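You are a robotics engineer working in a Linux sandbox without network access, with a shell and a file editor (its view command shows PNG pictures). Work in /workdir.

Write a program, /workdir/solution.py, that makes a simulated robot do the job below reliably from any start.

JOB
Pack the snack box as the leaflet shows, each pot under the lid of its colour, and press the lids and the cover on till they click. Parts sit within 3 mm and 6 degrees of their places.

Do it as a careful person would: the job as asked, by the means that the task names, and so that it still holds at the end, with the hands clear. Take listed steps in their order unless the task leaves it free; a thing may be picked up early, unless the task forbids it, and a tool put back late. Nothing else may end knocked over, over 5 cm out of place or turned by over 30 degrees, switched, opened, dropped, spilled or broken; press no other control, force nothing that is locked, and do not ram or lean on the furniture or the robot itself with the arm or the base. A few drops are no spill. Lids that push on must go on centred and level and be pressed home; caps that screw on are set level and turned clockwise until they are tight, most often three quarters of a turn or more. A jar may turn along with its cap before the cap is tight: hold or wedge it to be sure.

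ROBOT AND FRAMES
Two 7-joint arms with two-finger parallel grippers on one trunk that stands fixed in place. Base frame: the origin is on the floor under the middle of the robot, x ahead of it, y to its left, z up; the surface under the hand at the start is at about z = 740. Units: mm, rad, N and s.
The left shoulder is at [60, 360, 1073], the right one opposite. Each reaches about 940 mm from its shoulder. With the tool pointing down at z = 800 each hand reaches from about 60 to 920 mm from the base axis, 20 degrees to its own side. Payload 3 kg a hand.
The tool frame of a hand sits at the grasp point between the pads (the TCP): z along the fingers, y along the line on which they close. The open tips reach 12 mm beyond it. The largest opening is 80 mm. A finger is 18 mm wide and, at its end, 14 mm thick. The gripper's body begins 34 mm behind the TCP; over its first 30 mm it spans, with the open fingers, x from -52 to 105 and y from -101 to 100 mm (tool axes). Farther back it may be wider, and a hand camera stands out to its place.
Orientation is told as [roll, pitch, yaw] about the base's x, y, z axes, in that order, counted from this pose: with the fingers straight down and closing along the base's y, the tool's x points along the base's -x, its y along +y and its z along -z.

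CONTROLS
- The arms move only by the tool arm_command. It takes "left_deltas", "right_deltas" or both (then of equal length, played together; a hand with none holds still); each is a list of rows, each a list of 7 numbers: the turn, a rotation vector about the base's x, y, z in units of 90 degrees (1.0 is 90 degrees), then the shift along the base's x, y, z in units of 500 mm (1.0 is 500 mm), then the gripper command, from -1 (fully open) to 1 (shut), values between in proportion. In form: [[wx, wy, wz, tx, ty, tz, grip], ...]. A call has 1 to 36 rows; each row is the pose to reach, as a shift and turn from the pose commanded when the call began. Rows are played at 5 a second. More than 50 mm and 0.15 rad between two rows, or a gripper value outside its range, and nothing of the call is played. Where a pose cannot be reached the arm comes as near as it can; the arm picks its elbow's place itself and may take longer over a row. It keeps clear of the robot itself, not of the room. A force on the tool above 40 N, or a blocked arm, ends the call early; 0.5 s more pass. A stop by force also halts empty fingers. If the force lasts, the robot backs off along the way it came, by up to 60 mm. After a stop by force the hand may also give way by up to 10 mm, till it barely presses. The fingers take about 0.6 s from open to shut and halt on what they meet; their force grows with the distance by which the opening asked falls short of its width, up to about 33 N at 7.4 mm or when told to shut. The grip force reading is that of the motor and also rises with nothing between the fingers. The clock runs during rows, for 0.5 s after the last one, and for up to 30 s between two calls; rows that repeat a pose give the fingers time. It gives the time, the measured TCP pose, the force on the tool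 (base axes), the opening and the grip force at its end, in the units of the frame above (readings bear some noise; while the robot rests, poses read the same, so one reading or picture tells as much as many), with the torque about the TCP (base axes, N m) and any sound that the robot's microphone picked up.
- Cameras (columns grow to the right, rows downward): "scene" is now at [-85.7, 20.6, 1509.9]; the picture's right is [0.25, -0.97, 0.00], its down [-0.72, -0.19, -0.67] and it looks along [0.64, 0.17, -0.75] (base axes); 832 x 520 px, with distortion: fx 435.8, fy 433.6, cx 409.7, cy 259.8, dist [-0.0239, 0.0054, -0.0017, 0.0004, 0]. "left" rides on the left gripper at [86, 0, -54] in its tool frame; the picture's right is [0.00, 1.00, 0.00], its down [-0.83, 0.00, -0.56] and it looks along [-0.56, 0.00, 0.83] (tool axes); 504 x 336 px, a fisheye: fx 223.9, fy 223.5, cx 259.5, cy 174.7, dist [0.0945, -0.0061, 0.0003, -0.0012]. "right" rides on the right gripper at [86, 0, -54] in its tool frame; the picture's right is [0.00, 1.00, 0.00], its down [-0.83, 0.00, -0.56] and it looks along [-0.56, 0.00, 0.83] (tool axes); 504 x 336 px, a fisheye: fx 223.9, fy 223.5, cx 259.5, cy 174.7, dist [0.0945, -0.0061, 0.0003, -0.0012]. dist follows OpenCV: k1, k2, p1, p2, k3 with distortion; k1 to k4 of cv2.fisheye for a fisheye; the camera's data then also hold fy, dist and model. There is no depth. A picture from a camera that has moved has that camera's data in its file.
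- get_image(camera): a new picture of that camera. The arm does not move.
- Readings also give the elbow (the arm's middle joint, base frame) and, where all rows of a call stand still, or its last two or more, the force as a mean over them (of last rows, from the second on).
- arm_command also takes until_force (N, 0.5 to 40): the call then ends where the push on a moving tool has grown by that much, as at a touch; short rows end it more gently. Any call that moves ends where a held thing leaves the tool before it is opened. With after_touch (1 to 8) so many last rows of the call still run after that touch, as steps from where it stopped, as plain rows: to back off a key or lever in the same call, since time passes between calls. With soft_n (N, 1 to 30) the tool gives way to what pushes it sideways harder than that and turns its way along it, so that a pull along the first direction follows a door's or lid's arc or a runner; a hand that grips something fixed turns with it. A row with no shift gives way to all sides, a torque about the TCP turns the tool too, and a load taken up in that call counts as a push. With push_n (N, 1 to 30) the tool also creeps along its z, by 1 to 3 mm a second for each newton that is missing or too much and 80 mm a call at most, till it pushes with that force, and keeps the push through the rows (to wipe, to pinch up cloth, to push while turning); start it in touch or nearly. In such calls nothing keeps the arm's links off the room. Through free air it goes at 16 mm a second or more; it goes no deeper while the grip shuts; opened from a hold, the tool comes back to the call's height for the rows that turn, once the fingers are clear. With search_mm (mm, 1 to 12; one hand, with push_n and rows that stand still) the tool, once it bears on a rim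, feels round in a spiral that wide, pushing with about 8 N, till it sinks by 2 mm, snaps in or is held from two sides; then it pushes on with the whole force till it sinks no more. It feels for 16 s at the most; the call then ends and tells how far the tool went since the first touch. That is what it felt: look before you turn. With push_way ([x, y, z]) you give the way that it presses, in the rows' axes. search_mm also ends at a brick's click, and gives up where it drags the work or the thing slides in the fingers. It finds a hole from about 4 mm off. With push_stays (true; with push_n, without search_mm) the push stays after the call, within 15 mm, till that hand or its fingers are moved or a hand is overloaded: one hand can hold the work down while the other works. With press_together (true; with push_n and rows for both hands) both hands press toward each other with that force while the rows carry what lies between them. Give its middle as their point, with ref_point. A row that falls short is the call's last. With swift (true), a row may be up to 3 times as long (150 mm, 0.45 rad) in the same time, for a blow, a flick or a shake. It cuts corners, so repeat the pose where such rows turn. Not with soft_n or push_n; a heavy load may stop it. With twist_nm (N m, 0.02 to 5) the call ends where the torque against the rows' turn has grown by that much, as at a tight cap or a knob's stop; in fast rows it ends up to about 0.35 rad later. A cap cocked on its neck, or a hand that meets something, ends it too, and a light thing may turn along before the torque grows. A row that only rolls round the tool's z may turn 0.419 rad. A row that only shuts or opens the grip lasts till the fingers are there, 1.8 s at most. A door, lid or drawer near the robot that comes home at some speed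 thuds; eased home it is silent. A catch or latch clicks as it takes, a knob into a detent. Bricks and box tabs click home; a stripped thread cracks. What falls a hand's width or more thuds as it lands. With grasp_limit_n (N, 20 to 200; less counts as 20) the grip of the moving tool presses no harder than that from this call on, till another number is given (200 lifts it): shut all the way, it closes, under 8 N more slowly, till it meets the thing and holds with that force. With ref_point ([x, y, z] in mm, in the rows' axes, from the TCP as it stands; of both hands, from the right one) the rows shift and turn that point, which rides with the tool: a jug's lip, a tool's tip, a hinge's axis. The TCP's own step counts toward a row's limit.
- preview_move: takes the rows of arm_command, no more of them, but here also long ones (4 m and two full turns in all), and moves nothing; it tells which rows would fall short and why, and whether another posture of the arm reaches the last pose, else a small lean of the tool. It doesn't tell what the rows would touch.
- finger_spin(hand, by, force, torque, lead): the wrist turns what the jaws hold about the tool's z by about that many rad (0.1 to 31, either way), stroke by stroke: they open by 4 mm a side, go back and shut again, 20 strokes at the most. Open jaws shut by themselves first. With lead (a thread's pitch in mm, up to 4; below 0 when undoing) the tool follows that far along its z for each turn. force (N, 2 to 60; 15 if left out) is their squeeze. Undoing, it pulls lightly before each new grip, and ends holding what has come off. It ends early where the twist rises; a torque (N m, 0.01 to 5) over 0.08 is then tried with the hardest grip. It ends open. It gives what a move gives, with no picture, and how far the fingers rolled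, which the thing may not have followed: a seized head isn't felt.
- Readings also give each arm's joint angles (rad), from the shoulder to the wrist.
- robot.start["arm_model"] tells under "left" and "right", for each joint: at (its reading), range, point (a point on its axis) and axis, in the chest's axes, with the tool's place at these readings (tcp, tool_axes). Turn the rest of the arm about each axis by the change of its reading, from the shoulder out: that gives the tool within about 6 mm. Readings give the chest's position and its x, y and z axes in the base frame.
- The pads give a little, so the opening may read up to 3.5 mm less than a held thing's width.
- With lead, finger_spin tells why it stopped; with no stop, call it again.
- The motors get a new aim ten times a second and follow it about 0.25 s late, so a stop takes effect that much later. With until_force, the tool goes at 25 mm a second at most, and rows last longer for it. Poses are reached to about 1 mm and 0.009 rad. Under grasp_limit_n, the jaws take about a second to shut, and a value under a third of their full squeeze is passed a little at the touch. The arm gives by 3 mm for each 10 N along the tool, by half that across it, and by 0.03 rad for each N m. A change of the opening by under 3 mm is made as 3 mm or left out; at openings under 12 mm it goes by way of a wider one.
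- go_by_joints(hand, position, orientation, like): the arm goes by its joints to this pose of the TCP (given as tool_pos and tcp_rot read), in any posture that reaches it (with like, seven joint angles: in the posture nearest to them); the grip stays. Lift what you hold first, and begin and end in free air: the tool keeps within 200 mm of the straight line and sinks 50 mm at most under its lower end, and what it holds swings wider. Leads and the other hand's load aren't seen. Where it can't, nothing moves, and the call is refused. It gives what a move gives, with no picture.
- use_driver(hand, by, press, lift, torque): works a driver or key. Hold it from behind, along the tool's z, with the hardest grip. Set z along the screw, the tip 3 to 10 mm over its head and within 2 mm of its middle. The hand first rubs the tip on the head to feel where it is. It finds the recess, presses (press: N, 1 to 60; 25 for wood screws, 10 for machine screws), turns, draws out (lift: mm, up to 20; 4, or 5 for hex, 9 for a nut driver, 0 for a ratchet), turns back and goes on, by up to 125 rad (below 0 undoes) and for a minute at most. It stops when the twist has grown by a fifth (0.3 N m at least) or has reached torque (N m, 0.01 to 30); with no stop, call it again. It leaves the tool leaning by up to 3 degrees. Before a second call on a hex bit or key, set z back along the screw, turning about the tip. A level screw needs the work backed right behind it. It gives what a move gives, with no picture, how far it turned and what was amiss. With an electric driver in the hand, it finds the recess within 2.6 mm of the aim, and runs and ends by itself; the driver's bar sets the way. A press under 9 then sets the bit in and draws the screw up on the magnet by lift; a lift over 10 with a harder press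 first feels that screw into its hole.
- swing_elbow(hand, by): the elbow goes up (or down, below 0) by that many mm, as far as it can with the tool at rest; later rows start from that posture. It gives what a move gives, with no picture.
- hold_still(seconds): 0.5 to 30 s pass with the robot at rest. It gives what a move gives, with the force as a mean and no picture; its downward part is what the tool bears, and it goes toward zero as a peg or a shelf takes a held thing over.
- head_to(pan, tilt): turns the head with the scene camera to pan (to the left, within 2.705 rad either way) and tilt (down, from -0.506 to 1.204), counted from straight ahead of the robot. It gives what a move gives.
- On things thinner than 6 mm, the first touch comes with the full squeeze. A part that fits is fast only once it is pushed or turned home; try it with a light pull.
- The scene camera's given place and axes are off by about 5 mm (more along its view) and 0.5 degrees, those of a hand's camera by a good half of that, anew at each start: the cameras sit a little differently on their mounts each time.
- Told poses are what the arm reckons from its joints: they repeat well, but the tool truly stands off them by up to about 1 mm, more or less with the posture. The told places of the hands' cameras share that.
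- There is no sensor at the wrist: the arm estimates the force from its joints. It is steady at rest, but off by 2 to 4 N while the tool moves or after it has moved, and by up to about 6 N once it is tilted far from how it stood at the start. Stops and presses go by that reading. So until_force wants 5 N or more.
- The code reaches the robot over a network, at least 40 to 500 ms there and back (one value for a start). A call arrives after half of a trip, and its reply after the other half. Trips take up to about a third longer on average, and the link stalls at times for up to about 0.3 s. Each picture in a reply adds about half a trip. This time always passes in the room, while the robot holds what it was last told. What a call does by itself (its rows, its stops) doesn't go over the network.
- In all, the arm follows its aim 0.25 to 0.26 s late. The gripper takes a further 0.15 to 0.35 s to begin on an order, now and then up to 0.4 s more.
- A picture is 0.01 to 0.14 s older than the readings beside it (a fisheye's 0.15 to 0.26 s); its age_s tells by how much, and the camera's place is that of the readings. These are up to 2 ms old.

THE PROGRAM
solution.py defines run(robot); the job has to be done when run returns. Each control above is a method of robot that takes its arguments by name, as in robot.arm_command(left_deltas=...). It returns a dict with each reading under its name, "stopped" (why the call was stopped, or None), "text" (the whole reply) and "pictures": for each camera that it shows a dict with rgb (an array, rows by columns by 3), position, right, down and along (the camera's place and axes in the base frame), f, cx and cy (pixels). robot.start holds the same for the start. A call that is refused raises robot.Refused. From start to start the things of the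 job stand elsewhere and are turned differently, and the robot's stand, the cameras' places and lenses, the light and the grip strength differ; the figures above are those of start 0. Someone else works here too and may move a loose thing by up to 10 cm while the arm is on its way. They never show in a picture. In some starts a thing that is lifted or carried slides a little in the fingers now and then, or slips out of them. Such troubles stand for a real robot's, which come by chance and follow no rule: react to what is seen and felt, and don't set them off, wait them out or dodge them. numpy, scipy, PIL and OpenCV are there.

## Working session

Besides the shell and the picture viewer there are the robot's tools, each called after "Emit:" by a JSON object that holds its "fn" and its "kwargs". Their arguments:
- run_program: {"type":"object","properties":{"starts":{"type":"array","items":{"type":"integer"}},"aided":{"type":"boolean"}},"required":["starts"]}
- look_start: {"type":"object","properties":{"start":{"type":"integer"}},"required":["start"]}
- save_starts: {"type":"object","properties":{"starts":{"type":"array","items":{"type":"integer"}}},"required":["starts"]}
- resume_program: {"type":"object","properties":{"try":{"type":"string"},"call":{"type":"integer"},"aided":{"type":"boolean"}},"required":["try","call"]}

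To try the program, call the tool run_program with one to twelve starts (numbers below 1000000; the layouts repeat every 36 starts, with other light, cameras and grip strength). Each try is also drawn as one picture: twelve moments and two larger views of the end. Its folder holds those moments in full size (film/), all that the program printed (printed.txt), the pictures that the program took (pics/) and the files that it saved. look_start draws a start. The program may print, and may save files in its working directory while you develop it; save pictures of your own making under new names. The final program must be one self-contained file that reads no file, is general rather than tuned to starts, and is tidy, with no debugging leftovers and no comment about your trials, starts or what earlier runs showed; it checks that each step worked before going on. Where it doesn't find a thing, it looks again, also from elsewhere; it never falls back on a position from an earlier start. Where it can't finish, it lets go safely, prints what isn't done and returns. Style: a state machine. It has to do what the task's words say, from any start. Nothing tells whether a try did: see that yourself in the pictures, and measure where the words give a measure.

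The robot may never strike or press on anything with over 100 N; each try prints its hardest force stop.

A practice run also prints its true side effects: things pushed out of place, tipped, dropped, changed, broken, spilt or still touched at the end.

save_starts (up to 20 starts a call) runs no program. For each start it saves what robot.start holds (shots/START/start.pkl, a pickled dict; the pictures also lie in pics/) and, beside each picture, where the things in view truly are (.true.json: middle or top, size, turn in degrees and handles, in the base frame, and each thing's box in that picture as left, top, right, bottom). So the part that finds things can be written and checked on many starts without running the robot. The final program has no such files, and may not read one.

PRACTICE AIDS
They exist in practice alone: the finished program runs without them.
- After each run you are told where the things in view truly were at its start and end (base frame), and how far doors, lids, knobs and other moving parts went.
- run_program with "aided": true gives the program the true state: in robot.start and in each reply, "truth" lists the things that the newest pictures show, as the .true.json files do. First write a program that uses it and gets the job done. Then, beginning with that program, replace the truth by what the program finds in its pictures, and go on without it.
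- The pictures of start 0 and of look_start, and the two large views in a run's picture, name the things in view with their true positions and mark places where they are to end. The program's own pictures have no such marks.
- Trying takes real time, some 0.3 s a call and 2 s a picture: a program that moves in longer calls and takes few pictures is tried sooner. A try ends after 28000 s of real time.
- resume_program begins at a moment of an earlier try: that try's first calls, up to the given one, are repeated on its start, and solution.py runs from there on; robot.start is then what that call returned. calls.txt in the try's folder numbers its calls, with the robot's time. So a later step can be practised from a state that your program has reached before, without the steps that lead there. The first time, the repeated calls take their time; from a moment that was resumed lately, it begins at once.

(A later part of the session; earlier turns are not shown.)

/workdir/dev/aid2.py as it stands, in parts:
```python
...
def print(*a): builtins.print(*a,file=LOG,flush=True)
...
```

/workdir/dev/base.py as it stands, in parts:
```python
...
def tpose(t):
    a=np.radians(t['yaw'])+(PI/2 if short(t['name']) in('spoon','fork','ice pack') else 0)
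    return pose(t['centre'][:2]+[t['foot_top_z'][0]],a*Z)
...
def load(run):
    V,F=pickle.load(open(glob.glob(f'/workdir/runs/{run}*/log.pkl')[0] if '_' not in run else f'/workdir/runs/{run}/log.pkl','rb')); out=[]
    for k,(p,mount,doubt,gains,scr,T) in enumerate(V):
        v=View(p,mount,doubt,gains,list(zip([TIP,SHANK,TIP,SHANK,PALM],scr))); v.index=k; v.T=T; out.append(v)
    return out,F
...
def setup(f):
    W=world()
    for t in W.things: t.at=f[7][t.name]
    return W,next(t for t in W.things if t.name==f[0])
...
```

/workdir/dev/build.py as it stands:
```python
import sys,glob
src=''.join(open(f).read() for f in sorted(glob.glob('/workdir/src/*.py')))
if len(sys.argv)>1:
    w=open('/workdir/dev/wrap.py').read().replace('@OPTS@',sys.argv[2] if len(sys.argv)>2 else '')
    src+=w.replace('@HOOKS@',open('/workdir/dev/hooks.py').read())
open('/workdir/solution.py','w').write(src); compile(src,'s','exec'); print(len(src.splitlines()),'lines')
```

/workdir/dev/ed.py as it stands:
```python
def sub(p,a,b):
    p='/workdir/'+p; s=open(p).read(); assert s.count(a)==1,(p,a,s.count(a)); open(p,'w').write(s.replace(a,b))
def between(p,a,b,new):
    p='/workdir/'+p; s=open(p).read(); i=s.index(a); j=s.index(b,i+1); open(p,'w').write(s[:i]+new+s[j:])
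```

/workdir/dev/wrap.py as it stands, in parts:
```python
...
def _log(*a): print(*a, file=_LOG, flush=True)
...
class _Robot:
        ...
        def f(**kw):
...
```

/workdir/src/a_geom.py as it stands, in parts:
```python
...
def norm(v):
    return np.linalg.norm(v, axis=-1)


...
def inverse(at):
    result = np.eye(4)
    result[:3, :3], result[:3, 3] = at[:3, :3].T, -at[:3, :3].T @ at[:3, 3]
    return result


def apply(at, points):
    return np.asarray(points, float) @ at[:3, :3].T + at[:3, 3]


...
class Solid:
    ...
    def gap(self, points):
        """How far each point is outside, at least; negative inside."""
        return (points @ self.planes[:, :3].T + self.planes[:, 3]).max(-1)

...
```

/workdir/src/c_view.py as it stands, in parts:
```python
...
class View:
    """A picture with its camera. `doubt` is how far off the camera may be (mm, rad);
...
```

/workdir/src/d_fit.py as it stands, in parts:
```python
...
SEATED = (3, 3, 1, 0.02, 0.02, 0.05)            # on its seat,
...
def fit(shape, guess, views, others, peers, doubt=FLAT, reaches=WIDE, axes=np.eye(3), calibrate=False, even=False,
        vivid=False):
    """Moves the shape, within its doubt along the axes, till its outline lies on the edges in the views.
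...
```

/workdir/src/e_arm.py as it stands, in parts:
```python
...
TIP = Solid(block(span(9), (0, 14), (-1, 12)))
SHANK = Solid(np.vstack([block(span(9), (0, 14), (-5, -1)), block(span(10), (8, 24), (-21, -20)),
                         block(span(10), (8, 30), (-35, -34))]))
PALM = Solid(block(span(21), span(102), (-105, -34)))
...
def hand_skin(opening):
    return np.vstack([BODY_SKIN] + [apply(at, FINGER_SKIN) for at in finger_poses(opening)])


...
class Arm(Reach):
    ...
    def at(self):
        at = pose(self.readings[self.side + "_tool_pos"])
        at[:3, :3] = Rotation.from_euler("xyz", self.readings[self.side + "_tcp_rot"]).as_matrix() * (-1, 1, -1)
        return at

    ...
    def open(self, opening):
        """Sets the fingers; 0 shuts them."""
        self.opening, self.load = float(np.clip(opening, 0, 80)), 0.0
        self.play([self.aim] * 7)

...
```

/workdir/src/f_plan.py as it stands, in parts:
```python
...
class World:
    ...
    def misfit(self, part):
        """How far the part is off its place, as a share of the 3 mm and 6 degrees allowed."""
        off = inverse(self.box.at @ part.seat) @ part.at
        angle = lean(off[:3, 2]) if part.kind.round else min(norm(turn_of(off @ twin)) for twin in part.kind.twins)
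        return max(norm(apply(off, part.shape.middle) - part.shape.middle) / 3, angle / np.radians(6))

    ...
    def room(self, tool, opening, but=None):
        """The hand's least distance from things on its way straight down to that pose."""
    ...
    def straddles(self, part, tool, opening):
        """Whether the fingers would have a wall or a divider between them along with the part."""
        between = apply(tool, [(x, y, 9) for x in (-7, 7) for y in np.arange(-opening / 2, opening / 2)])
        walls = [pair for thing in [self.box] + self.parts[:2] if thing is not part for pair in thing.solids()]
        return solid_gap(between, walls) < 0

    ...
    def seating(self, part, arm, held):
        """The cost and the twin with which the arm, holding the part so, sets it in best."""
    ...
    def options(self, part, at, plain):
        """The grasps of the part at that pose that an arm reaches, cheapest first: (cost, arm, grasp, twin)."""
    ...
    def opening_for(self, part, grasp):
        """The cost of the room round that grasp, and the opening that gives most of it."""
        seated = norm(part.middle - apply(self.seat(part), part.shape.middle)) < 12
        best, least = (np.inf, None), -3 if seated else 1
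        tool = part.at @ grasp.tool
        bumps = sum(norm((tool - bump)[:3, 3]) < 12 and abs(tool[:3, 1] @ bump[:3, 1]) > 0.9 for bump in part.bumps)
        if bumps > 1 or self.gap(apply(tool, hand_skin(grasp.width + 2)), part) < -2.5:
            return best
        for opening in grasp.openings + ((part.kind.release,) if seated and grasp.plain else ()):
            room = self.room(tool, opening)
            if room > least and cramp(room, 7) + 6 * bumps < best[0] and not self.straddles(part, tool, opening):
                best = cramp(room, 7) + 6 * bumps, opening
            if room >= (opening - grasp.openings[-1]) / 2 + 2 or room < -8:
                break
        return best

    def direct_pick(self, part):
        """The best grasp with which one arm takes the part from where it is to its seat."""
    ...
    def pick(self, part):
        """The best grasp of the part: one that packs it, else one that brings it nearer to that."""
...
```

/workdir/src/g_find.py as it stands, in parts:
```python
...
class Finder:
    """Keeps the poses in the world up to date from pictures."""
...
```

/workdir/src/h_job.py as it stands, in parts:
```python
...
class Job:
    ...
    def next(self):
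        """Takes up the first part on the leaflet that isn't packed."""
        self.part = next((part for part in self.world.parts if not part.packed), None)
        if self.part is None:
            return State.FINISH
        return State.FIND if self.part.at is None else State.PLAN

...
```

```bash
cd /workdir && cat src/d_fit.py && sed -n 1,176p src/c_view.py
```

```text
# ---------------------------------------------------------------- finding things

FLAT = (20, 20, 0.3, 0.002, 0.002, 0.4)         # how far a pose may be off: on the table,
EDGE_ON = (0.7, 20, 0.3, 0.002, 0.002, 0.4)     # a divider seen along its length,
ANCHOR = (10, 10, 0.7, 0.003, 0.003, 0.1)       # the box before a camera that is taken as exact,
SEATED = (3, 3, 1, 0.02, 0.02, 0.05)            # on its seat,
SLOTTED = (0.2, 3, 1, 0.02, 0.005, 0.02)        # between the walls,
PERCHED = (3, 3, 3, 0.1, 0.1, 0.05)             # caught above its seat,
BELOW = (1, 1, 0.1, 0.01, 0.01, 0.01)           # a pot under the lid that comes onto it,
FIXED = (0.2, 0.2, 0.1, 0.01, 0.002, 0.002)     # a divider under the other,
HELD = (1.5, 0.5, 0.5, 0.001, 0.005, 0.005)     # in the fingers, along the tool's axes,
SAGGED = (1.5, 0.5, 4, 0.001, 0.005, 0.005)     # slid down in them,
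TIPPED = (3, 0.5, 1, 0.001, 0.15, 0.005)        # turned in them,
SWUNG = (3, 0.5, 4, 0.001, 0.15, 0.005)         # both,
FREE = (15, 15, 15, 0.3, 0.3, 0.3)              # anywhere
WIDE, NARROW = (16, 10, 6, 3, 2), (7, 4, 2, 2)  # reach of the edge search, round by round


@dataclass
class Fit:
    at: np.ndarray
    support: float          # the share of the visible outline that the pictures bear out
    count: int              # on so many points
    cameras: list
    mount: np.ndarray

    @property
    def good(self):
        return self.support > 0.5 and self.count >= 15

    @property
    def absent(self):
        return self.support < 0.25 and self.count >= 15


def fit(shape, guess, views, others, peers, doubt=FLAT, reaches=WIDE, axes=np.eye(3), calibrate=False, even=False,
        vivid=False):
    """Moves the shape, within its doubt along the axes, till its outline lies on the edges in the views.
    Each camera may give within its own doubt, and gloss may make all its edges seem a little in or
    out; with `calibrate` the cameras also share an unknown error of the mount. With `even` a short edge
    counts as much as a long one."""
    pivot = apply(guess, shape.middle)
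    near = [[view.in_line(pairs, pivot, shape.radius + 15) for pairs in (others, peers)] for view in views]
    spread = np.concatenate([doubt, [3, 3, 7, 0.008, 0.008, 0.008] if calibrate else np.full(6, 1e-6)]
                            + [np.append(view.doubt, 0.4) for view in views])
    state = np.zeros(len(spread))

    def unpack():
        mount = pose(state[6:9], state[9:12])
        return (nudged(guess, axes @ state[:3], axes @ state[3:6], pivot), mount,
                [view.at @ mount @ pose(own[:3], own[3:6]) for view, own in zip(views, state[12:].reshape(-1, 7))])

    for reach in reaches:
        at, mount, cameras = unpack()
        rows, offsets, shares, count, total = [np.zeros((0, len(state)))], [[]], [[]], 0, 1e-9
        for index, (view, camera) in enumerate(zip(views, cameras)):
            points, normals, scale = view.outline(shape, at, *near[index], camera, 1.5 if even else 4)
            if len(points) < 5:
                continue
            offset, found = view.edges(points, normals, scale, shape.colour, reach, camera, vivid)
            share = 8 / (normals @ normals.T > 0.9).sum(1) if even else np.ones(len(points))
            count, total = count + len(points), total + share.sum()
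            row = np.zeros((len(points), len(state)))
            row[:, :6] = np.hstack([normals @ axes, np.cross(points - apply(at, shape.middle), normals) @ axes])
            own = np.hstack([normals @ camera[:3, :3], np.cross(points - camera[:3, 3], normals) @ camera[:3, :3]])
            row[:, 6:12] = row[:, 12 + 7 * index:18 + 7 * index] = -own
            row[:, 18 + 7 * index] = scale
            rows.append((row / scale[:, None])[found])
            offsets.append(offset[found] - state[18 + 7 * index])
            shares.append(share[found])
        rows, offsets, shares = np.vstack(rows) * spread, np.concatenate(offsets), np.concatenate(shares)
        step = np.zeros(len(state))
        for tolerance in np.geomspace(reach, max(0.7, reach / 5), 5):
            weight = shares / (1 + ((offsets - rows @ step) / tolerance) ** 2) ** 2 / (1.5 * tolerance) ** 2
            step = np.linalg.solve(rows.T @ (rows * weight[:, None]) + np.eye(len(state)),
                                   rows.T @ (weight * offsets) - state / spread)
        state += step * spread
    at, mount, cameras = unpack()
    return Fit(at, shares[np.abs(offsets - rows @ step) < 1.1].sum() / total, count, cameras, mount)


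def agreement(points, views, colour):
    """The mean likeness to that colour over the views that have the points."""
    total, count = np.zeros(points.shape[:-1]), np.zeros(points.shape[:-1])
    for view in views:
        like, inside = view.shows(points, colour)
        total, count = total + like, count + inside
    return total / np.maximum(count + 0.3, 1)


def guesses(shape, colour, starts, spots, views, count):
    """The likeliest of the `starts` poses shifted to the spots: on that colour, with other colours round them."""
    found = []
    ring = np.array([(shape.radius + 20) * bearing(k * PI / 4) for k in range(8)])
    for height in {round(apply(start, shape.middle)[2], 1) for start in starts}:
        like = agreement(spots + height * Z, views, colour)
        shifts, like = spots[like > 0.15], like[like > 0.15]
        alone = 1 - agreement(shifts[:, None] + ring + height * Z, views, colour).mean(1)
        order = np.argsort(-like * alone)[:400]
        shifts, alone = shifts[order], alone[order]
        for start in starts:
            if len(shifts) and round(apply(start, shape.middle)[2], 1) == height:
                scores = alone * agreement(apply(start, shape.marks) + shifts[:, None], views, colour).mean(1)
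                for _ in range(4):
                    best = scores.argmax()
                    found.append((scores[best], pose(shifts[best]) @ start))
                    scores[norm(shifts - shifts[best]) < 25] = 0
    kept = []
    for score, at in sorted(found, key=lambda entry: -entry[0]):
        if score > 0.15 and len(kept) < count and not any(alike(shape, at, other) for other in kept):
            kept.append(at)
    return kept


def alike(shape, one, other):
    """Whether two poses are so near each other that a fit from either ends the same."""
    distance = norm(apply(one, shape.marks) - apply(other, shape.marks))
    return distance.max() < 18


def find_leaflet(views):
    """The leaflet's foot is a straight line of its width with paper behind, and table before and beside it."""
    paper = apply(pose(turn=0.43 * Y), [(0, y, z) for y in np.linspace(-205, 205, 14) for z in (8, 40)])
    table = [(-10, y, 0) for y in np.linspace(-205, 205, 14)]
    table += [(x, y, 0) for x in (-5, 15) for y in (-260, -245, -230, 230, 245, 260)]
    spots = grid((650, 1100), (-350, 550), 11, TABLE)
    spots = spots[agreement(spots + (10, 0, 15), views, "white") * agreement(spots - (15, 0, 0), views, "wood") > 0.05]
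    best = 0.3, None
    for yaw in np.arange(-0.7, 0.71, 0.04) if len(spots) else ():
        turn = pose(turn=yaw * Z)
        scores = (agreement(apply(turn, paper) + spots[:, None], views, "white").mean(1)
                  * agreement(apply(turn, table) + spots[:, None], views, "wood").mean(1)) ** 0.5
        if scores.max() > best[0]:
            best = scores.max(), pose(spots[scores.argmax()]) @ turn
    return best[1]


def bay_contrast(at, views):
    """How much the brightness changes along the box where its two cross walls should be."""
    lines = apply(at, np.stack(np.meshgrid(np.arange(8, 55.0), np.arange(-45, 46.0, 5), 29), -1)[:, :, 0])
    total = 0
    for view in views:
        pixels, inside = view.project(lines)
        if inside.all():
            total += np.abs(np.diff(np.median(np.log(sample(view.rgb, pixels).sum(-1) + 10), axis=0))).sum()
    return total


def closest(views, point, count=4):
    """The views that show that point largest."""
    views = [view for view in views if view.project(point)[1] and not view.hidden(point[None], view.screens)[0]]
    views.sort(key=lambda view: norm(view.at[:3, 3] - point) / view.focal[0] * (1 + view.doubt[0] / 5))
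    return views[:count]


# ---------------------------------------------------------------- pictures

WOOD = np.array([0.16, -0.36])      # log of red and of blue over green, after white balance
HUES = {                            # middle and half width of the hue in degrees, least saturation
    "red": (25, 20, 0.24), "orange": (53, 13, 0.31), "yellow": (80, 12, 0.29),
    "green": (143, 32, 0.14), "teal": (198, 15, 0.13), "blue": (232, 18, 0.08),
    "purple": (298, 42, 0.06),
}


def ramp(value):
    return np.clip(value + 0.5, 0, 1)


def likeness(rgb, colour):
    """How well each pixel has that colour, from 0 to 1. Anything but the table counts as "mixed"."""
    if colour == "mixed":
        return 1 - likeness(rgb, "wood")
    total = rgb.sum(-1) + 15
    a = (rgb[..., 0] - rgb[..., 1]) / total
    b = (rgb[..., 0] + rgb[..., 1] - 2 * rgb[..., 2]) / total / 3 ** 0.5
    saturation = np.hypot(a, b)
    if colour == "white":
        return ramp((0.065 - np.hypot(a - 0.015, b - 0.04)) / 0.03) * ramp((total - 170) / 60)
    if colour == "wood":
        return ramp((0.07 - np.hypot(a - 0.065, b - 0.17)) / 0.03)
    hue, width, least = HUES[colour]
    off = np.abs(np.degrees(wrap(np.arctan2(b, a) - np.radians(hue))))
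    return ramp((width - off) / 8) * ramp((saturation - least) / 0.06)


def sample(image, pixels):
    flat = pixels.reshape(-1, 2).astype(np.float32)
    padded = np.vstack([flat, np.zeros((-len(flat) % 1024 or 1024, 2), np.float32)])
    values = cv2.remap(image, padded.reshape(-1, 1024, 2), None, cv2.INTER_LINEAR)
    return values.reshape((-1,) + image.shape[2:])[:len(flat)].reshape(pixels.shape[:-1] + image.shape[2:])


def camera_pose(picture):
    left, _, right = np.linalg.svd(np.column_stack([picture[key] for key in ("right", "down", "along")]))
    return frame(picture["position"], *(left @ right).T[1:])


class View:
    """A picture with its camera. `doubt` is how far off the camera may be (mm, rad);
    `screens` are the posed solids of the robot that hide a part of it."""

    def __init__(self, picture, mount, doubt, gains=None, screens=()):
        self.rgb = picture["rgb"].astype(np.float32)
        self.at = camera_pose(picture) @ mount
        self.tool = None
        self.focal = np.array([picture["f"], picture["fy"]])
        self.centre = np.array([picture["cx"], picture["cy"]])
        self.lens = picture["dist"]
        self.fisheye = picture["model"] == "fisheye"
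        self.doubt = np.repeat(doubt, 3)
        self.screens = list(screens)
        self.masks, self.claimed = {}, None
        self.gains = self.balance() if gains is None else gains
        self.rgb *= self.gains

    def balance(self):
        """Gains that give the table top its standard tint."""
        pixels, inside = self.project(grid((380, 800), (-400, 500), 8, TABLE))
        logs = np.log(sample(cv2.blur(self.rgb, (3, 3)), pixels[inside]) + 3)
        tints = logs[:, [0, 2]] - logs[:, [1]]
        crowd = (norm(tints[::20, None] - tints[::4]) < 0.06).sum(1) * (norm(tints[::20] - WOOD) < 0.3)
        tint = tints[::20][(crowd * np.exp(-3 * tints[::20, 1])).argmax()]
        red, blue = np.exp(WOOD - np.median(tints[norm(tints - tint) < 0.09], axis=0))
        return np.array([red, 1, blue], np.float32)

    def project(self, points, at=None):
        """Pixels of the points, and whether each lies in the picture."""
        x, y, z = np.moveaxis(apply(inverse(self.at if at is None else at), points), -1, 0)
        k = self.lens
        radius = np.hypot(x, y) + 1e-9
        angle = np.arctan2(radius, z)
        if self.fisheye:
            gain = angle * np.polyval([k[3], k[2], k[1], k[0], 1], np.minimum(angle, 1.3) ** 2) / radius
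            u, v = gain * x, gain * y
        else:
            a, b = x / np.maximum(z, radius / 3), y / np.maximum(z, radius / 3)
            square = a * a + b * b
            gain = np.polyval([k[4], k[1], k[0], 1], square)
            u = a * gain + 2 * k[2] * a * b + k[3] * (square + 2 * a * a)
            v = b * gain + 2 * k[3] * a * b + k[2] * (square + 2 * b * b)
        pixels = np.stack([u, v], -1) * self.focal + self.centre
        height, width = self.rgb.shape[:2]
        inside = (pixels > 2).all(-1) & (pixels < [width - 3, height - 3]).all(-1) & (angle < 1.0)
        return pixels, inside

    def mask(self, colour):
        if colour not in self.masks:
            self.masks[colour] = likeness(cv2.GaussianBlur(self.rgb, (0, 0), 0.6), colour).astype(np.float32)
        return self.masks[colour]

    def without(self, things):
        """A copy of this view that tells nothing where those things are."""
        view = copy.copy(self)
        view.claimed = np.zeros(self.rgb.shape[:2], np.uint8)
        for thing in things:
            pixels, inside = self.project(apply(thing.at, thing.shape.skin))
            if inside.any():
                cv2.fillConvexPoly(view.claimed, cv2.convexHull(pixels[inside].round().astype(np.int32)), 1)
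        view.claimed = cv2.dilate(view.claimed, np.ones((7, 7), np.uint8))
        return view

    def shows(self, points, colour):
        """The likeness to that colour at each point, and whether the picture tells of that point."""
        pixels, inside = self.project(points)
        if self.claimed is not None:
            inside &= sample(self.claimed, pixels) == 0
        return sample(self.mask(colour), pixels) * inside, inside

    def hidden(self, points, others, depth=0.985):
        """Whether one of the (solid, pose) pairs is on the ray to each point, within that share of its length."""
        result = np.zeros(len(points), bool)
        for solid, at in others:
            back = inverse(at)
            result |= solid.entry(apply(back, self.at[:3, 3]), apply(back, points)) < depth
        return result

    def in_line(self, others, point, radius):
        """Those of the (solid, pose) pairs that lie near the ray to a point."""
        ray = unit(point - self.at[:3, 3])
        return [(solid, at) for solid, at in others
                if norm(np.cross(ray, apply(at, solid.middle) - point)) < solid.radius + radius]

    def outline(self, shape, at, others, peers, camera, spacing=4):
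        """The outline of a shape where neither the robot nor the others hide it and no peers, which have
        its own colour, are behind it: points, outward normals and mm per pixel."""
        eye = apply(inverse(at), camera[:3, 3])
        pixel = 1 / self.focal[0]
        step = np.clip(shape.radius / norm(eye - shape.middle) / 25, 1.5 * pixel, spacing * pixel)
        points, normals = [], []
        for solid in shape.solids:
            rim, out = solid.outline(eye, step)
            beyond = rim + out * norm(rim - eye)[:, None] * pixel * 1.5
            bare = np.ones(len(rim), bool)
            for other in shape.solids:
                if other is not solid:
                    bare &= np.isinf(other.entry(eye, beyond))
            points.append(rim[bare])
            normals.append(out[bare])
        points, normals = apply(at, np.vstack(points)), np.vstack(normals) @ at[:3, :3].T
        scale = norm(points - camera[:3, 3]) * pixel
        seen = self.project(points, camera)[1]
        for shift in (-2, 2):
            seen[seen] &= ~self.hidden((points + normals * scale[:, None] * shift)[seen], self.screens + others)
        seen[seen] &= ~self.hidden((points + normals * scale[:, None] * 3)[seen], peers, np.inf)
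        return points[seen], normals[seen], scale[seen]

    def edges(self, points, normals, scale, colour, reach, camera, vivid=False):
        """Looks along each normal, `reach` pixels either way, for the end of that colour; with `vivid`, its dim
        reflection on things beside it doesn't count. Gives how many pixels out it lies, and whether there is one."""
        steps = np.arange(-reach - 4, reach + 4.1, 0.5)
        pixels, inside = self.project(points[:, None] + (normals * scale[:, None])[:, None] * steps[:, None], camera)
        like = sample(self.mask(colour), pixels)
        if vivid:
            chroma = like * np.ptp(sample(self.rgb, pixels), axis=-1)
            like = np.clip(2.2 * chroma / (np.percentile(chroma, 85, axis=1, keepdims=True) + 3) - 0.7, 0, 1)
        inner = np.maximum(like[:, 1:-15], (like[:, 3:-13] + like[:, 5:-11]) / 2)
        outer = (like[:, 11:-5] + like[:, 14:-2]) / 2
        fall = (inner - outer) * inside[:, 14:-2] * inside[:, 2:-14]
        sharp = like[:, 6:-10] - like[:, 10:-6]
        best = (np.minimum(fall, 0.7) + 0.4 * sharp - 0.25 * np.abs(steps[8:-8]) / reach).argmax(1)
        rows = np.arange(len(points))
        window = best[:, None] + np.arange(1, 16)
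        colours = sample(self.rgb, pixels[rows[:, None], window])
        way = unit(colours[:, :5].mean(1) - colours[:, -5:].mean(1))
        slope = dot(colours[:, :-2] - colours[:, 2:], way[:, None]) * np.hanning(19)[3:-3] ** 0.5
        weight = np.maximum(slope - 0.5 * slope.max(1, keepdims=True), 0) + 1e-9
        offset = (weight * steps[window[:, 1:-1]]).sum(1) / weight.sum(1)
        return offset, fall[rows, best] > 0.4
```

```bash
cd /workdir/dev && cat > t40.py <<'E'
exec(open('base.py').read())
V,F=load('038_start141')
k=next(i for i,f in enumerate(F) if f[0]=='fork' and f[1]==[48])
W,t=setup(F[k])
sp=W.parts[3]
for p in W.parts[:3]: p.packed=True
print(W.misfit(sp))
d=W.direct_pick(sp); print('direct',d and (d.cost,d.opening))
pk=W.pick(sp); print(pk and (pk.aim,pk.cost))
for n,(cost,arm,grasp,twin) in enumerate(W.options(sp,sp.at,True)):
    g=grasp.twin(twin); tool=sp.at@g.tool
    print('%.1f'%cost,arm.side,g.held[:3,3].round(),W.opening_for(sp,g),W.seating(sp,arm,grasp.held)[0],[round(W.room(tool,o),1) for o in (17.5,19,22)],round(W.gap(apply(tool, hand_skin(grasp.width + 2)), sp),1),[W.straddles(sp,tool,o) for o in (17.5,19,22)])
    if n>10: break
E
python3 t40.py
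```

```text
0.6157051585639897
direct None
(<Aim.STAGE: 2>, np.float64(24.582854581699223))
1.2 left [-16.  -0.  15.] (inf, None) 5.210376611234434 [np.float64(-0.8), np.float64(-1.5), np.float64(-3.0)] -0.0 [np.False_, np.False_, np.False_]
1.6 right [-16.   0.  15.] (inf, None) 5.6296665566444 [np.float64(-0.8), np.float64(-1.5), np.float64(-3.0)] -0.0 [np.False_, np.False_, np.False_]
1.7 left [-24.  -0.  15.] (inf, None) 5.215399587795993 [np.float64(-0.8), np.float64(-1.5), np.float64(-3.0)] -0.0 [np.False_, np.False_, np.False_]
2.1 right [-24.   0.  15.] (inf, None) 5.593375127345658 [np.float64(-0.8), np.float64(-1.5), np.float64(-3.0)] -0.0 [np.False_, np.False_, np.False_]
2.2 left [-6. -0. 15.] (inf, None) 5.204705676786263 [np.float64(-0.8), np.float64(-1.5), np.float64(-3.0)] -0.0 [np.False_, np.False_, np.False_]
2.6 right [-6.  0. 15.] (inf, None) 5.675640892384861 [np.float64(-0.8), np.float64(-1.5), np.float64(-3.0)] -0.0 [np.False_, np.False_, np.False_]
2.8 left [-34.  -0.  15.] (inf, None) 5.222270333929066 [np.float64(-0.8), np.float64(-1.5), np.float64(-3.0)] -0.0 [np.False_, np.False_, np.False_]
3.1 right [-34.   0.  15.] (inf, None) 5.548632527214458 [np.float64(-0.8), np.float64(-1.5), np.float64(-3.0)] -0.0 [np.False_, np.False_, np.False_]
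3.3 left [-46.  -0.  15.] (inf, None) 5.231359312090611 [np.float64(-0.8), np.float64(-1.5), np.float64(-3.0)] -0.0 [np.False_, np.False_, np.False_]
3.5 right [-46.   0.  15.] (inf, None) 5.495871576716048 [np.float64(-0.8), np.float64(-1.5), np.float64(-3.0)] -0.0 [np.False_, np.False_, np.False_]
3.6 left [ 8. -0. 15.] (inf, None) 5.197935271256181 [np.float64(-0.8), np.float64(-1.5), np.float64(-3.0)] -0.1 [np.False_, np.False_, np.False_]
4.2 right [ 8.  0. 15.] (inf, None) 5.741119047129164 [np.float64(-0.8), np.float64(-1.5), np.float64(-3.0)] -0.1 [np.False_, np.False_, np.False_]
```

```bash
cd /workdir/dev && ls -d ../runs/*/ | wc -l && ls ../runs/*/log.pkl | wc -l && ls ../runs/*/log.pkl | tail -50 | tr '\n' ' ' && cat > t41.py <<'E'
exec(open('base.py').read())
import pickle
cases=[]
for d in sorted(glob.glob('/workdir/runs/0[23]*/log.pkl')):
    run=d.split('/')[-2]
    if run<'024': continue
    try: V,F=pickle.load(open(d,'rb'))
    except Exception as e: print(run,e); continue
    box=None; seen=set()
    for f in F:
        if f[0]=='box' and not f[6]: box=f
        elif f[0] in('spoon','fork','ice pack') and box and f[1]==box[1] and len(f[1])>=2 and (f[0],tuple(f[1])) not in seen and not f[6]:
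            seen.add((f[0],tuple(f[1])))
            T=V[f[1][-1]][5]
            if f[0] not in T or 'box' not in T: continue
            cases.append((run,f,[V[k] for k in f[1]],box[5],T))
print(len(cases))
pickle.dump(cases,open('/tmp/cut.pkl','wb'))
E
python3 t41.py
```

```text
119
95
../runs/023_start24/log.pkl ../runs/023_start28/log.pkl ../runs/023_start9/log.pkl ../runs/026_start0/log.pkl ../runs/026_start12/log.pkl ../runs/026_start17/log.pkl ../runs/026_start24/log.pkl ../runs/026_start30/log.pkl ../runs/026_start31/log.pkl ../runs/027_start0/log.pkl ../runs/027_start30/log.pkl ../runs/027_start31/log.pkl ../runs/027_start32/log.pkl ../runs/027_start33/log.pkl ../runs/027_start34/log.pkl ../runs/029_start30/log.pkl ../runs/029_start31/log.pkl ../runs/029_start32/log.pkl ../runs/030_start108/log.pkl ../runs/030_start111/log.pkl ../runs/030_start113/log.pkl ../runs/030_start117/log.pkl ../runs/030_start118/log.pkl ../runs/030_start121/log.pkl ../runs/031_start14/log.pkl ../runs/031_start16/log.pkl ../runs/031_start19/log.pkl ../runs/031_start2/log.pkl ../runs/031_start22/log.pkl ../runs/031_start6/log.pkl ../runs/033_start14/log.pkl ../runs/033_start6/log.pkl ../runs/034_start11/log.pkl ../runs/034_start26/log.pkl ../runs/034_start6/log.pkl ../runs/034_start9/log.pkl ../runs/035_start122/log.pkl ../runs/035_start123/log.pkl ../runs/035_start124/log.pkl ../runs/035_start125/log.pkl ../runs/035_start126/log.pkl ../runs/035_start127/log.pkl ../runs/035_start128/log.pkl ../runs/035_start129/log.pkl ../runs/035_start130/log.pkl ../runs/035_start131/log.pkl ../runs/037_start137/log.pkl ../runs/038_start125/log.pkl ../runs/038_start137/log.pkl ../runs/038_start141/log.pkl 435
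```

```bash
cd /workdir/dev && cat > t42.py <<'E'
exec(open('base.py').read())
cases=pickle.load(open('/tmp/cut.pkl','rb'))
R={}
for run,f,vs,cams,T in cases:
    if T[f[0]]['tilt'] not in (0,180): continue
    W,t=setup(f); Fi=Finder(W)
    views=[]
    for (p,mount,doubt,gains,scr,_),c in zip(vs,cams):
        v=View(p,mount,doubt,gains,list(zip([TIP,SHANK,TIP,SHANK,PALM],scr))); v.at=c; v.doubt=np.full(6,1e-5); views.append(v)
    guess=W.box.at@t.seat
    true=(inverse(tpose(T['box'])@t.seat)@tpose(T[f[0]]))[:3,3]
    if norm(true)>5: continue
    out=[]
    for name,opt in (('plain',dict(doubt=SEATED)),('even',dict(doubt=SEATED,even=True)),('even2',dict(doubt=(3,3,0.3,0.01,0.005,0.05),even=True)),('plain2',dict(doubt=(3,3,0.3,0.01,0.005,0.05)))):
        r=Fi.fit(t,guess,views,axes=guess[:3,:3],**opt)
        o=(inverse(guess)@r.at)[:3,3]
        R.setdefault((f[0],len(views)>2,name),[]).append((*(o-true)[:2],*true[:2],r.support))
for k in sorted(R):
    a=np.array(R[k]); print(k,len(a),'mean',a[:,:2].mean(0).round(2),'sd',a[:,:2].std(0).round(2),'max',np.abs(a[:,:2]).max(0).round(1),'slope %.2f'%(np.polyfit(a[:,2],a[:,0]+a[:,2],1)[0]),'true',a[:,2:4].mean(0).round(2),a[:,2:4].std(0).round(2),'sup %.2f %.2f'%(a[:,4].mean(),a[:,4].min()))
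E
time python3 t42.py
```

```text
('fork', False, 'even') 28 mean [-0.25  0.07] sd [0.62 0.52] max [1.6 1.4] slope 0.73 true [ 1.31 -0.13] [1.16 0.51] sup 0.70 0.62
('fork', False, 'even2') 28 mean [-0.27 -0.01] sd [0.68 0.49] max [1.7 1.2] slope 0.66 true [ 1.31 -0.13] [1.16 0.51] sup 0.67 0.59
('fork', False, 'plain') 28 mean [-0.36  0.2 ] sd [0.51 0.54] max [1.5 1.3] slope 0.84 true [ 1.31 -0.13] [1.16 0.51] sup 0.81 0.67
('fork', False, 'plain2') 28 mean [-0.29  0.1 ] sd [0.64 0.52] max [1.6 1.2] slope 0.71 true [ 1.31 -0.13] [1.16 0.51] sup 0.78 0.58
('fork', True, 'even') 88 mean [ 0.08 -0.22] sd [0.65 0.64] max [1.5 1.7] slope 0.52 true [ 1.13 -0.01] [1.01 0.48] sup 0.68 0.00
('fork', True, 'even2') 88 mean [ 0.06 -0.29] sd [0.65 0.62] max [1.4 1.6] slope 0.51 true [ 1.13 -0.01] [1.01 0.48] sup 0.67 0.00
('fork', True, 'plain') 88 mean [ 0.1 -0. ] sd [0.8  0.63] max [1.9 1.7] slope 0.43 true [ 1.13 -0.01] [1.01 0.48] sup 0.78 0.00
('fork', True, 'plain2') 88 mean [ 0.08 -0.13] sd [0.76 0.6 ] max [1.8 1.7] slope 0.44 true [ 1.13 -0.01] [1.01 0.48] sup 0.76 0.00
('ice pack', False, 'even') 25 mean [0.04 0.  ] sd [0.53 0.45] max [1.1 1. ] slope 0.61 true [0.01 0.18] [0.98 0.5 ] sup 0.98 0.82
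('ice pack', False, 'even2') 25 mean [0.14 0.02] sd [0.49 0.47] max [1.  0.8] slope 0.70 true [0.01 0.18] [0.98 0.5 ] sup 0.97 0.83
('ice pack', False, 'plain') 25 mean [-0.02 -0.02] sd [0.54 0.48] max [1.1 1. ] slope 0.60 true [0.01 0.18] [0.98 0.5 ] sup 0.98 0.89
('ice pack', False, 'plain2') 25 mean [0.16 0.05] sd [0.49 0.49] max [1.  0.9] slope 0.71 true [0.01 0.18] [0.98 0.5 ] sup 0.97 0.74
('ice pack', True, 'even') 131 mean [ 0.01 -0.1 ] sd [0.51 0.68] max [1.4 2.1] slope 0.71 true [0.13 0.13] [0.76 0.69] sup 0.92 0.70
('ice pack', True, 'even2') 131 mean [ 0.   -0.08] sd [0.47 0.71] max [1.3 2.1] slope 0.73 true [0.13 0.13] [0.76 0.69] sup 0.92 0.70
('ice pack', True, 'plain') 131 mean [-0.03 -0.03] sd [0.52 0.63] max [1.5 1.8] slope 0.65 true [0.13 0.13] [0.76 0.69] sup 0.94 0.68
('ice pack', True, 'plain2') 131 mean [-0.   -0.02] sd [0.5  0.68] max [1.5 1.8] slope 0.69 true [0.13 0.13] [0.76 0.69] sup 0.92 0.67
('spoon', False, 'even') 25 mean [ 0.23 -0.17] sd [0.52 0.55] max [1.7 1.3] slope 0.71 true [-0.02 -0.47] [1.32 0.44] sup 0.85 0.69
('spoon', False, 'even2') 25 mean [ 0.22 -0.21] sd [0.52 0.55] max [1.7 1.3] slope 0.70 true [-0.02 -0.47] [1.32 0.44] sup 0.84 0.67
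('spoon', False, 'plain') 25 mean [ 0.01 -0.14] sd [0.64 0.58] max [1.7 1.3] slope 0.67 true [-0.02 -0.47] [1.32 0.44] sup 0.92 0.87
('spoon', False, 'plain2') 25 mean [ 0.15 -0.22] sd [0.56 0.54] max [1.7 1.4] slope 0.68 true [-0.02 -0.47] [1.32 0.44] sup 0.89 0.62
('spoon', True, 'even') 114 mean [ 0.48 -0.13] sd [0.74 0.56] max [1.5 1.6] slope 0.66 true [-0.24  0.26] [1.16 0.65] sup 0.77 0.60
('spoon', True, 'even2') 114 mean [ 0.49 -0.13] sd [0.71 0.55] max [1.5 1.8] slope 0.67 true [-0.24  0.26] [1.16 0.65] sup 0.75 0.51
('spoon', True, 'plain') 114 mean [ 0.47 -0.15] sd [0.74 0.53] max [1.7 1.7] slope 0.60 true [-0.24  0.26] [1.16 0.65] sup 0.85 0.65
('spoon', True, 'plain2') 114 mean [ 0.48 -0.15] sd [0.7  0.54] max [1.6 1.8] slope 0.64 true [-0.24  0.26] [1.16 0.65] sup 0.84 0.65
real	2m35.546s
user	2m34.821s
sys	0m0.821s
```

```bash
cd /workdir && python3 - <<'E'
exec(open('/workdir/dev/ed.py').read())
sub('src/f_plan.py',"if room >= (opening - grasp.openings[-1]) / 2 + 2 or room < -8:","if room >= (opening - grasp.openings[-1]) / 2 + 2 or room < -8 and not seated:")
E
cd dev && python3 t40.py | head -4; cat hook_drop.py; cd .. ; grep -c "" runs/038_start137/log.txt; sed -n '/^STAGE spoon/,/^FIND spoon/p' runs/038_start137/log.txt | cut -c1-170
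```

```text
0.6157051585639897
direct (np.float64(8.600174233028499), 17.5)
(<Aim.PACK: 1>, np.float64(8.600174233028499))
1.2 left [-16.  -0.  15.] (np.float64(7.398493229354871), 17.5) 5.210376611234434 [np.float64(-0.8), np.float64(-1.5), np.float64(-3.0)] -0.0 [np.False_, np.False_, np.False_]
_DROPPED = set(); _RNG = None
def _before_carry(job):
    global _RNG
    part, arm = job.part, job.arm
    if _RNG is None: _RNG = np.random.default_rng(int(abs(job.robot.start['right_tool_pos'][0]) * 10) + DEV.get('seed', 0))
    if part.name in _DROPPED or _RNG.random() > (0.9 if part.kind in (DIVIDER, ICE, COVER) else 0.6): _DROPPED.add(part.name); return
    _DROPPED.add(part.name)
    twin = job.world.seating(part, arm, job.held)[1]
    if twin is None: return
    held = twin @ job.held; goal = raised(job.world.seat(part) @ held, part.kind.hover)
    pts = np.vstack([hand_skin(arm.width), apply(inverse(job.held), part.shape.skin)])
    poses = arm.course(arm.aim, job.world.route(arm, arm.at, goal, pts), 22)
    k = max(2, int(len(poses) * _RNG.uniform(0.1, 1.0)))
    _log('  DROP at %d/%d' % (k, len(poses)))
    poses = poses[:k + 3]; head, tail = poses[:-5], poses[-5:]
    if head: arm.play(head)
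    arm.opening = min(80, arm.load + 20); arm.load = 0
    arm.play(tail + tail[-1:] * 4)
    raise Dropped
680
STAGE spoon left #128 t332
    #129 l 29 d [-200.0 -2.1 103.1] -> [599.2 233.7 880.1] F [-0.7 -1.1 -0.5] w 13.3 J [0.9 0.3 -0.6]  
    #130 l 29 d [-141.7 -1.5 -73.1] -> [457.3 232.5 807.0] F [-2.0 -0.9 1.6] w 13.3 J [1.8 0.8 -1.2]  
    #131 l 26 d [-0.0 -0.1 -58.0] -> [457.3 232.5 756.9] F [-3.8 -1.8 2.7] w 13.3 J [1.7 0.9 -1.0] STOP row 23 the force on the tool changed b 
  LOW -0.1
    #132 l 7 d [0.0 0.0 0.0] -> [457.3 232.4 756.9] F [-3.5 -2.0 2.1] w 31.2 J [1.7 0.9 -1.0]  
    #133 l 7 d [0.0 0.0 40.0] -> [457.2 232.8 796.8] F [-1.2 -2.4 0.2] w 31.2 J [1.8 0.8 -1.1]  
FIND spoon left #133 t357
```

View /workdir/runs/038_start137/film.png

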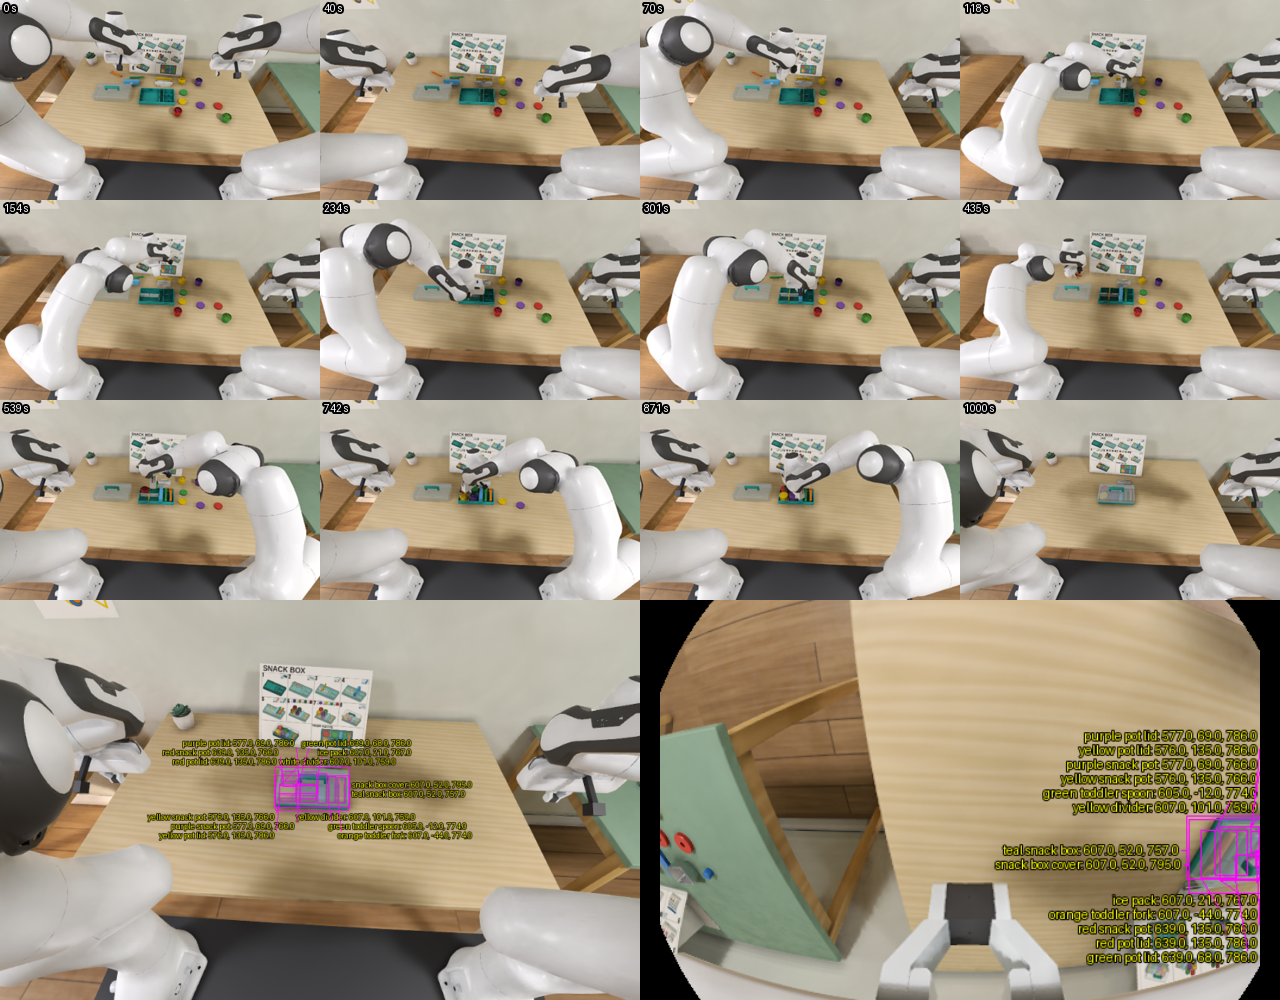

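```bash
cd /workdir && cat > dev/hook_bump.py <<'E'
_BUMPED = set()
def _before_carry(job):
    if job.part.name == 'yellow pot' and 'c' not in _BUMPED:
        _BUMPED.add('c'); job.bumps += 1; _log('  DROP forced bump'); raise Blocked
def _before_approach(job):
    if job.part.name == 'purple lid' and 'a' not in _BUMPED:
        _BUMPED.add('a'); job.bumps += 1; _log('  DROP forced bump'); raise Blocked
E
cp dev/hook_bump.py dev/hooks.py && python3 dev/build.py dev
```

```text
2106 lines
```

Emit:
{"fn": "run_program", "kwargs": {"starts": [141,20], "aided": true}}

```text
start 141: the program ran to its end; ended at 1487 s after 509 calls; force stops 0; side effects: none; picture: runs/039_start141/film.png
truly, at the start (base frame, mm): teal snack box middle [542.0, 82.0, 757.0], turned 9.0 degrees; white divider middle [716.0, 108.0, 759.0], turned -85.0 degrees; yellow divider middle [760.0, 112.0, 759.0], turned -85.0 degrees; ice pack middle [726.0, 252.0, 763.0], turned -109.0 degrees; green toddler spoon middle [885.0, 472.0, 746.0], turned -145.0 degrees; orange toddler fork middle [702.0, 505.0, 746.0], turned 73.0 degrees; red snack pot middle [365.0, -166.0, 762.0], turned -168.0 degrees; green snack pot middle [590.0, -295.0, 762.0], turned 44.0 degrees; yellow snack pot middle [505.0, -127.0, 762.0], turned 70.0 degrees; purple snack pot middle [850.0, -248.0, 762.0], turned 29.0 degrees; red pot lid middle [666.0, -195.0, 745.0], turned 135.0 degrees; green pot lid middle [673.0, -67.0, 745.0], turned 21.0 degrees; yellow pot lid middle [763.0, -108.0, 745.0], turned 157.0 degrees; purple pot lid middle [685.0, -303.0, 745.0], turned 175.0 degrees; snack box cover middle [493.0, 275.0, 776.0], turned -3.0 degrees; small drainer middle [738.0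, 110.0, 746.0], turned -85.0 degrees
truly, at the end (base frame, mm): teal snack box middle [541.0, 81.0, 757.0], turned 9.0 degrees; white divider middle [493.0, 73.0, 759.0], turned 9.0 degrees; yellow divider middle [493.0, 73.0, 759.0], turned -81.0 degrees; ice pack middle [573.0, 84.0, 767.0], turned -171.0 degrees; green toddler spoon middle [604.0, 88.0, 774.0], turned 9.0 degrees; orange toddler fork middle [637.0, 95.0, 774.0], turned 8.0 degrees; red snack pot middle [456.0, 101.0, 766.0], turned -144.0 degrees; green snack pot middle [520.0, 109.0, 766.0], turned 36.0 degrees; yellow snack pot middle [466.0, 38.0, 766.0], turned 92.0 degrees; purple snack pot middle [529.0, 50.0, 766.0], turned 60.0 degrees; red pot lid middle [456.0, 101.0, 786.0], turned 137.0 degrees; green pot lid middle [520.0, 109.0, 786.0], turned 104.0 degrees; yellow pot lid middle [466.0, 38.0, 786.0], turned 158.0 degrees; purple pot lid middle [529.0, 50.0, 786.0], turned 176.0 degrees; snack box cover middle [541.0, 81.0, 795.0], turned 9.0 degrees
The box is packed and closed.

start 20: the program ran to its end; ended at 1530 s after 462 calls; force stops 0; side effects: none; picture: runs/039_start20/film.png
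truly, at the start (base frame, mm): teal snack box middle [511.0, 184.0, 757.0], turned 170.0 degrees; white divider middle [685.0, 203.0, 759.0], turned -72.0 degrees; yellow divider middle [727.0, 217.0, 759.0], turned -72.0 degrees; ice pack middle [702.0, 365.0, 763.0], turned 5.0 degrees; green toddler spoon middle [705.0, 567.0, 746.0], turned 10.0 degrees; orange toddler fork middle [806.0, 534.0, 746.0], turned -129.0 degrees; red snack pot middle [429.0, 15.0, 762.0], turned 34.0 degrees; green snack pot middle [468.0, -113.0, 762.0], turned -1.0 degrees; yellow snack pot middle [546.0, -4.0, 762.0], turned -9.0 degrees; purple snack pot middle [622.0, -243.0, 762.0], turned -178.0 degrees; red pot lid middle [855.0, -221.0, 745.0], turned -100.0 degrees; green pot lid middle [762.0, 63.0, 745.0], turned 174.0 degrees; yellow pot lid middle [672.0, -73.0, 745.0], turned 74.0 degrees; purple pot lid middle [737.0, -169.0, 745.0], turned 74.0 degrees; snack box cover middle [528.0, 488.0, 776.0], turned -19.0 degrees; small drainer middle [706.0, 210.0, 746.0], turned -72.0 degrees
truly, at the end (base frame, mm): teal snack box middle [514.0, 185.0, 757.0], turned 170.0 degrees; white divider middle [562.0, 176.0, 759.0], turned -10.0 degrees; yellow divider middle [562.0, 176.0, 759.0], turned -100.0 degrees; ice pack middle [482.0, 189.0, 767.0], turned -10.0 degrees; green toddler spoon middle [451.0, 195.0, 774.0], turned 170.0 degrees; orange toddler fork middle [419.0, 201.0, 774.0], turned 170.0 degrees; red snack pot middle [589.0, 141.0, 766.0], turned 54.0 degrees; green snack pot middle [524.0, 152.0, 766.0], turned 56.0 degrees; yellow snack pot middle [601.0, 201.0, 766.0], turned 4.0 degrees; purple snack pot middle [535.0, 213.0, 766.0], turned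 149.0 degrees; red pot lid middle [589.0, 141.0, 786.0], turned -38.0 degrees; green pot lid middle [524.0, 152.0, 786.0], turned 180.0 degrees; yellow pot lid middle [601.0, 201.0, 786.0], turned 102.0 degrees; purple pot lid middle [535.0, 213.0, 786.0], turned 19.0 degrees; snack box cover middle [514.0, 185.0, 795.0], turned -10.0 degrees
The box is packed and closed.
```

```bash
cd /workdir && python3 dev/sum.py 039; grep -h "RESULT spoon\|INSPECT spoon\|RESULT ice\|INSPECT ice" runs/039_start141/log.txt; sed -n '/^CARRY spoon/,/^PLAN fork/p' runs/039_start141/log.txt | cut -c1-150 | tail -62
```

```text
039_start141 
  spo: STllean41 0 sta 0 fin loc+ PAl 9 9 fin loc+ PAl 0 ins 3 0.52 
  yp: PAr -0 DROP rec ins 1 BAD 1.35 PAllean1 0 ins 1 0.43 
  gl: PAr -0 ins 2 pre 3 snap@15.0 BAD 0.82 PAl -0 nud 1 BAD 1.38 PAllean1 -0 nud 1 0.37 
  yl: PAr -0 ins 4 pre 3 snap@20.6 BAD 0.70 PAllean1 -0 nud 0 BAD 0.82 PAllean1 0 nud 0 0.09 
  pl: PAr DROP rec fin loc+ see PAr 0 ins 2 pre 2 snap@18.2 0.51 
  Non: fin real 1247 cpu 40
039_start20 
  yd: PAl 0 ins 30 14 -0 -0 0.14 
  yp: PAl 0 DROP rec ins 1 0.52 
  pl: PAr DROP rec fin loc+ see PAr 0 ins sta 0 fin loc+ see unw PAl -0 ins 3 pre 2 snap@15.4 BAD 0.63 PAllean1 1 nud 0 0.16 
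  Non: fin real 1292 cpu 40
  RESULT ice pack True misfit 0.43 seen [-1.0 0.1 -0.0] true [-1.9 -0.1 0.0] yaw 0 tilt 0
  RESULT spoon True misfit 0.52 seen [-1.5 -0.3 -0.0] true [-2.1 -0.5 0.0] yaw -1 tilt 0
  INSPECT ice pack True misfit 0.45 true [-2.0 -1.1 0.0] yaw 0 tilt 0
  INSPECT spoon True misfit 0.52 true [-2.0 0.5 0.0] yaw 0 tilt 0
  INSPECT ice pack True misfit 0.42 true [-2.0 -1.1 0.0] yaw 0 tilt 0
  INSPECT spoon True misfit 0.55 true [-2.0 0.5 0.0] yaw 0 tilt 0
  INSPECT ice pack True misfit 0.40 true [-2.0 -1.1 0.0] yaw 0 tilt 0
  INSPECT spoon True misfit 0.51 true [-2.0 0.5 0.0] yaw 0 tilt 0
CARRY spoon left #141 t292
    #142 l 22 d [-132.7 -328.1 47.5] -> [608.7 73.2 822.7] F [0.2 -0.5 -1.3] w 13.2 J [0.4 0.6 0.1]  
INSERT spoon left #142 t297
   fit spoon v[49] s0.83 n244 moved [-0.5 0.4 0.2] err [-0.2 -0.3 0.1] yaw -0.3 tilt 0/0 
   fit spoon v[49] s0.89 n244 moved [-0.5 0.5 0.7] err [-0.2 -0.2 0.6] yaw -0.3 tilt 0/0 
   fit spoon v[49] s0.97 n245 moved [-0.6 1.2 1.9] err [-0.4 0.4 1.9] yaw -0.4 tilt 1/0 
   fit box v[49] s0.96 n199 moved [-0.0 1.3 -0.3] err [-0.4 0.3 -0.4] yaw -0.5 tilt 0/0 
    #144 l 5 d [0.4 0.4 -25.7] -> [608.8 73.8 796.8] F [-0.5 -0.6 -1.5] w 13.2 J [0.4 0.6 0.1]  
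    #145 l 17 d [0.0 -0.1 -23.0] -> [609.1 73.4 783.6] F [-0.7 -0.6 -1.2] w 13.2 J [0.4 0.7 0.1] STOP row 12 the force on the tool changed b 
  LOW 2.9
    #146 l 7 d [0.0 0.0 0.0] -> [609.3 73.5 783.9] F [0.3 -0.3 -0.4] w 16.8 J [0.4 0.7 0.1]  
    #147 l 7 d [0.0 0.0 40.0] -> [608.6 74.2 823.4] F [-0.1 -0.9 -1.9] w 17.1 J [0.4 0.6 0.1]  
CHECK spoon left #147 t307
    #148 l 5 d [-0.4 0.6 16.0] -> [608.7 74.4 839.2] F [-0.4 -0.6 -2.3] w 17.1 J [0.4 0.5 0.1]  
    #150 l 15 d [0.1 0.2 0.1] -> [608.7 74.6 839.6] F [0.0 -1.1 -3.0] w 17.1 J [0.6 0.5 -0.1]  
   fit box v[50, 51] s0.97 n356 moved [-0.1 -0.5 -0.1] err [-0.6 -0.3 -0.5] yaw -0.6 tilt 0/0 
   fit spoon v[50, 51] s0.92 n207 moved [0.5 -1.5 0.8] err [-0.8 -0.8 0.4] yaw 0.1 tilt 1/0 
   fit spoon v[50, 51] s0.94 n204 moved [0.8 -1.4 0.8] err [-0.8 -0.8 0.4] yaw 0.1 tilt 3/0 
   fit spoon v[50, 51] s0.64 n205 moved [0.3 -0.6 1.8] err [-1.2 0.0 8.4] yaw -0.2 tilt 104/0 
   fit spoon v[50, 51] s0.64 n205 moved [0.1 -0.4 -0.5] err [-1.1 0.4 6.1] yaw -0.5 tilt 79/0 
  RESULT spoon True misfit 0.52 seen [-1.5 -0.3 -0.0] true [-2.1 -0.5 0.0] yaw -1 tilt 0
NEXT spoon left #151 t312
PLAN fork left #151 t312
```

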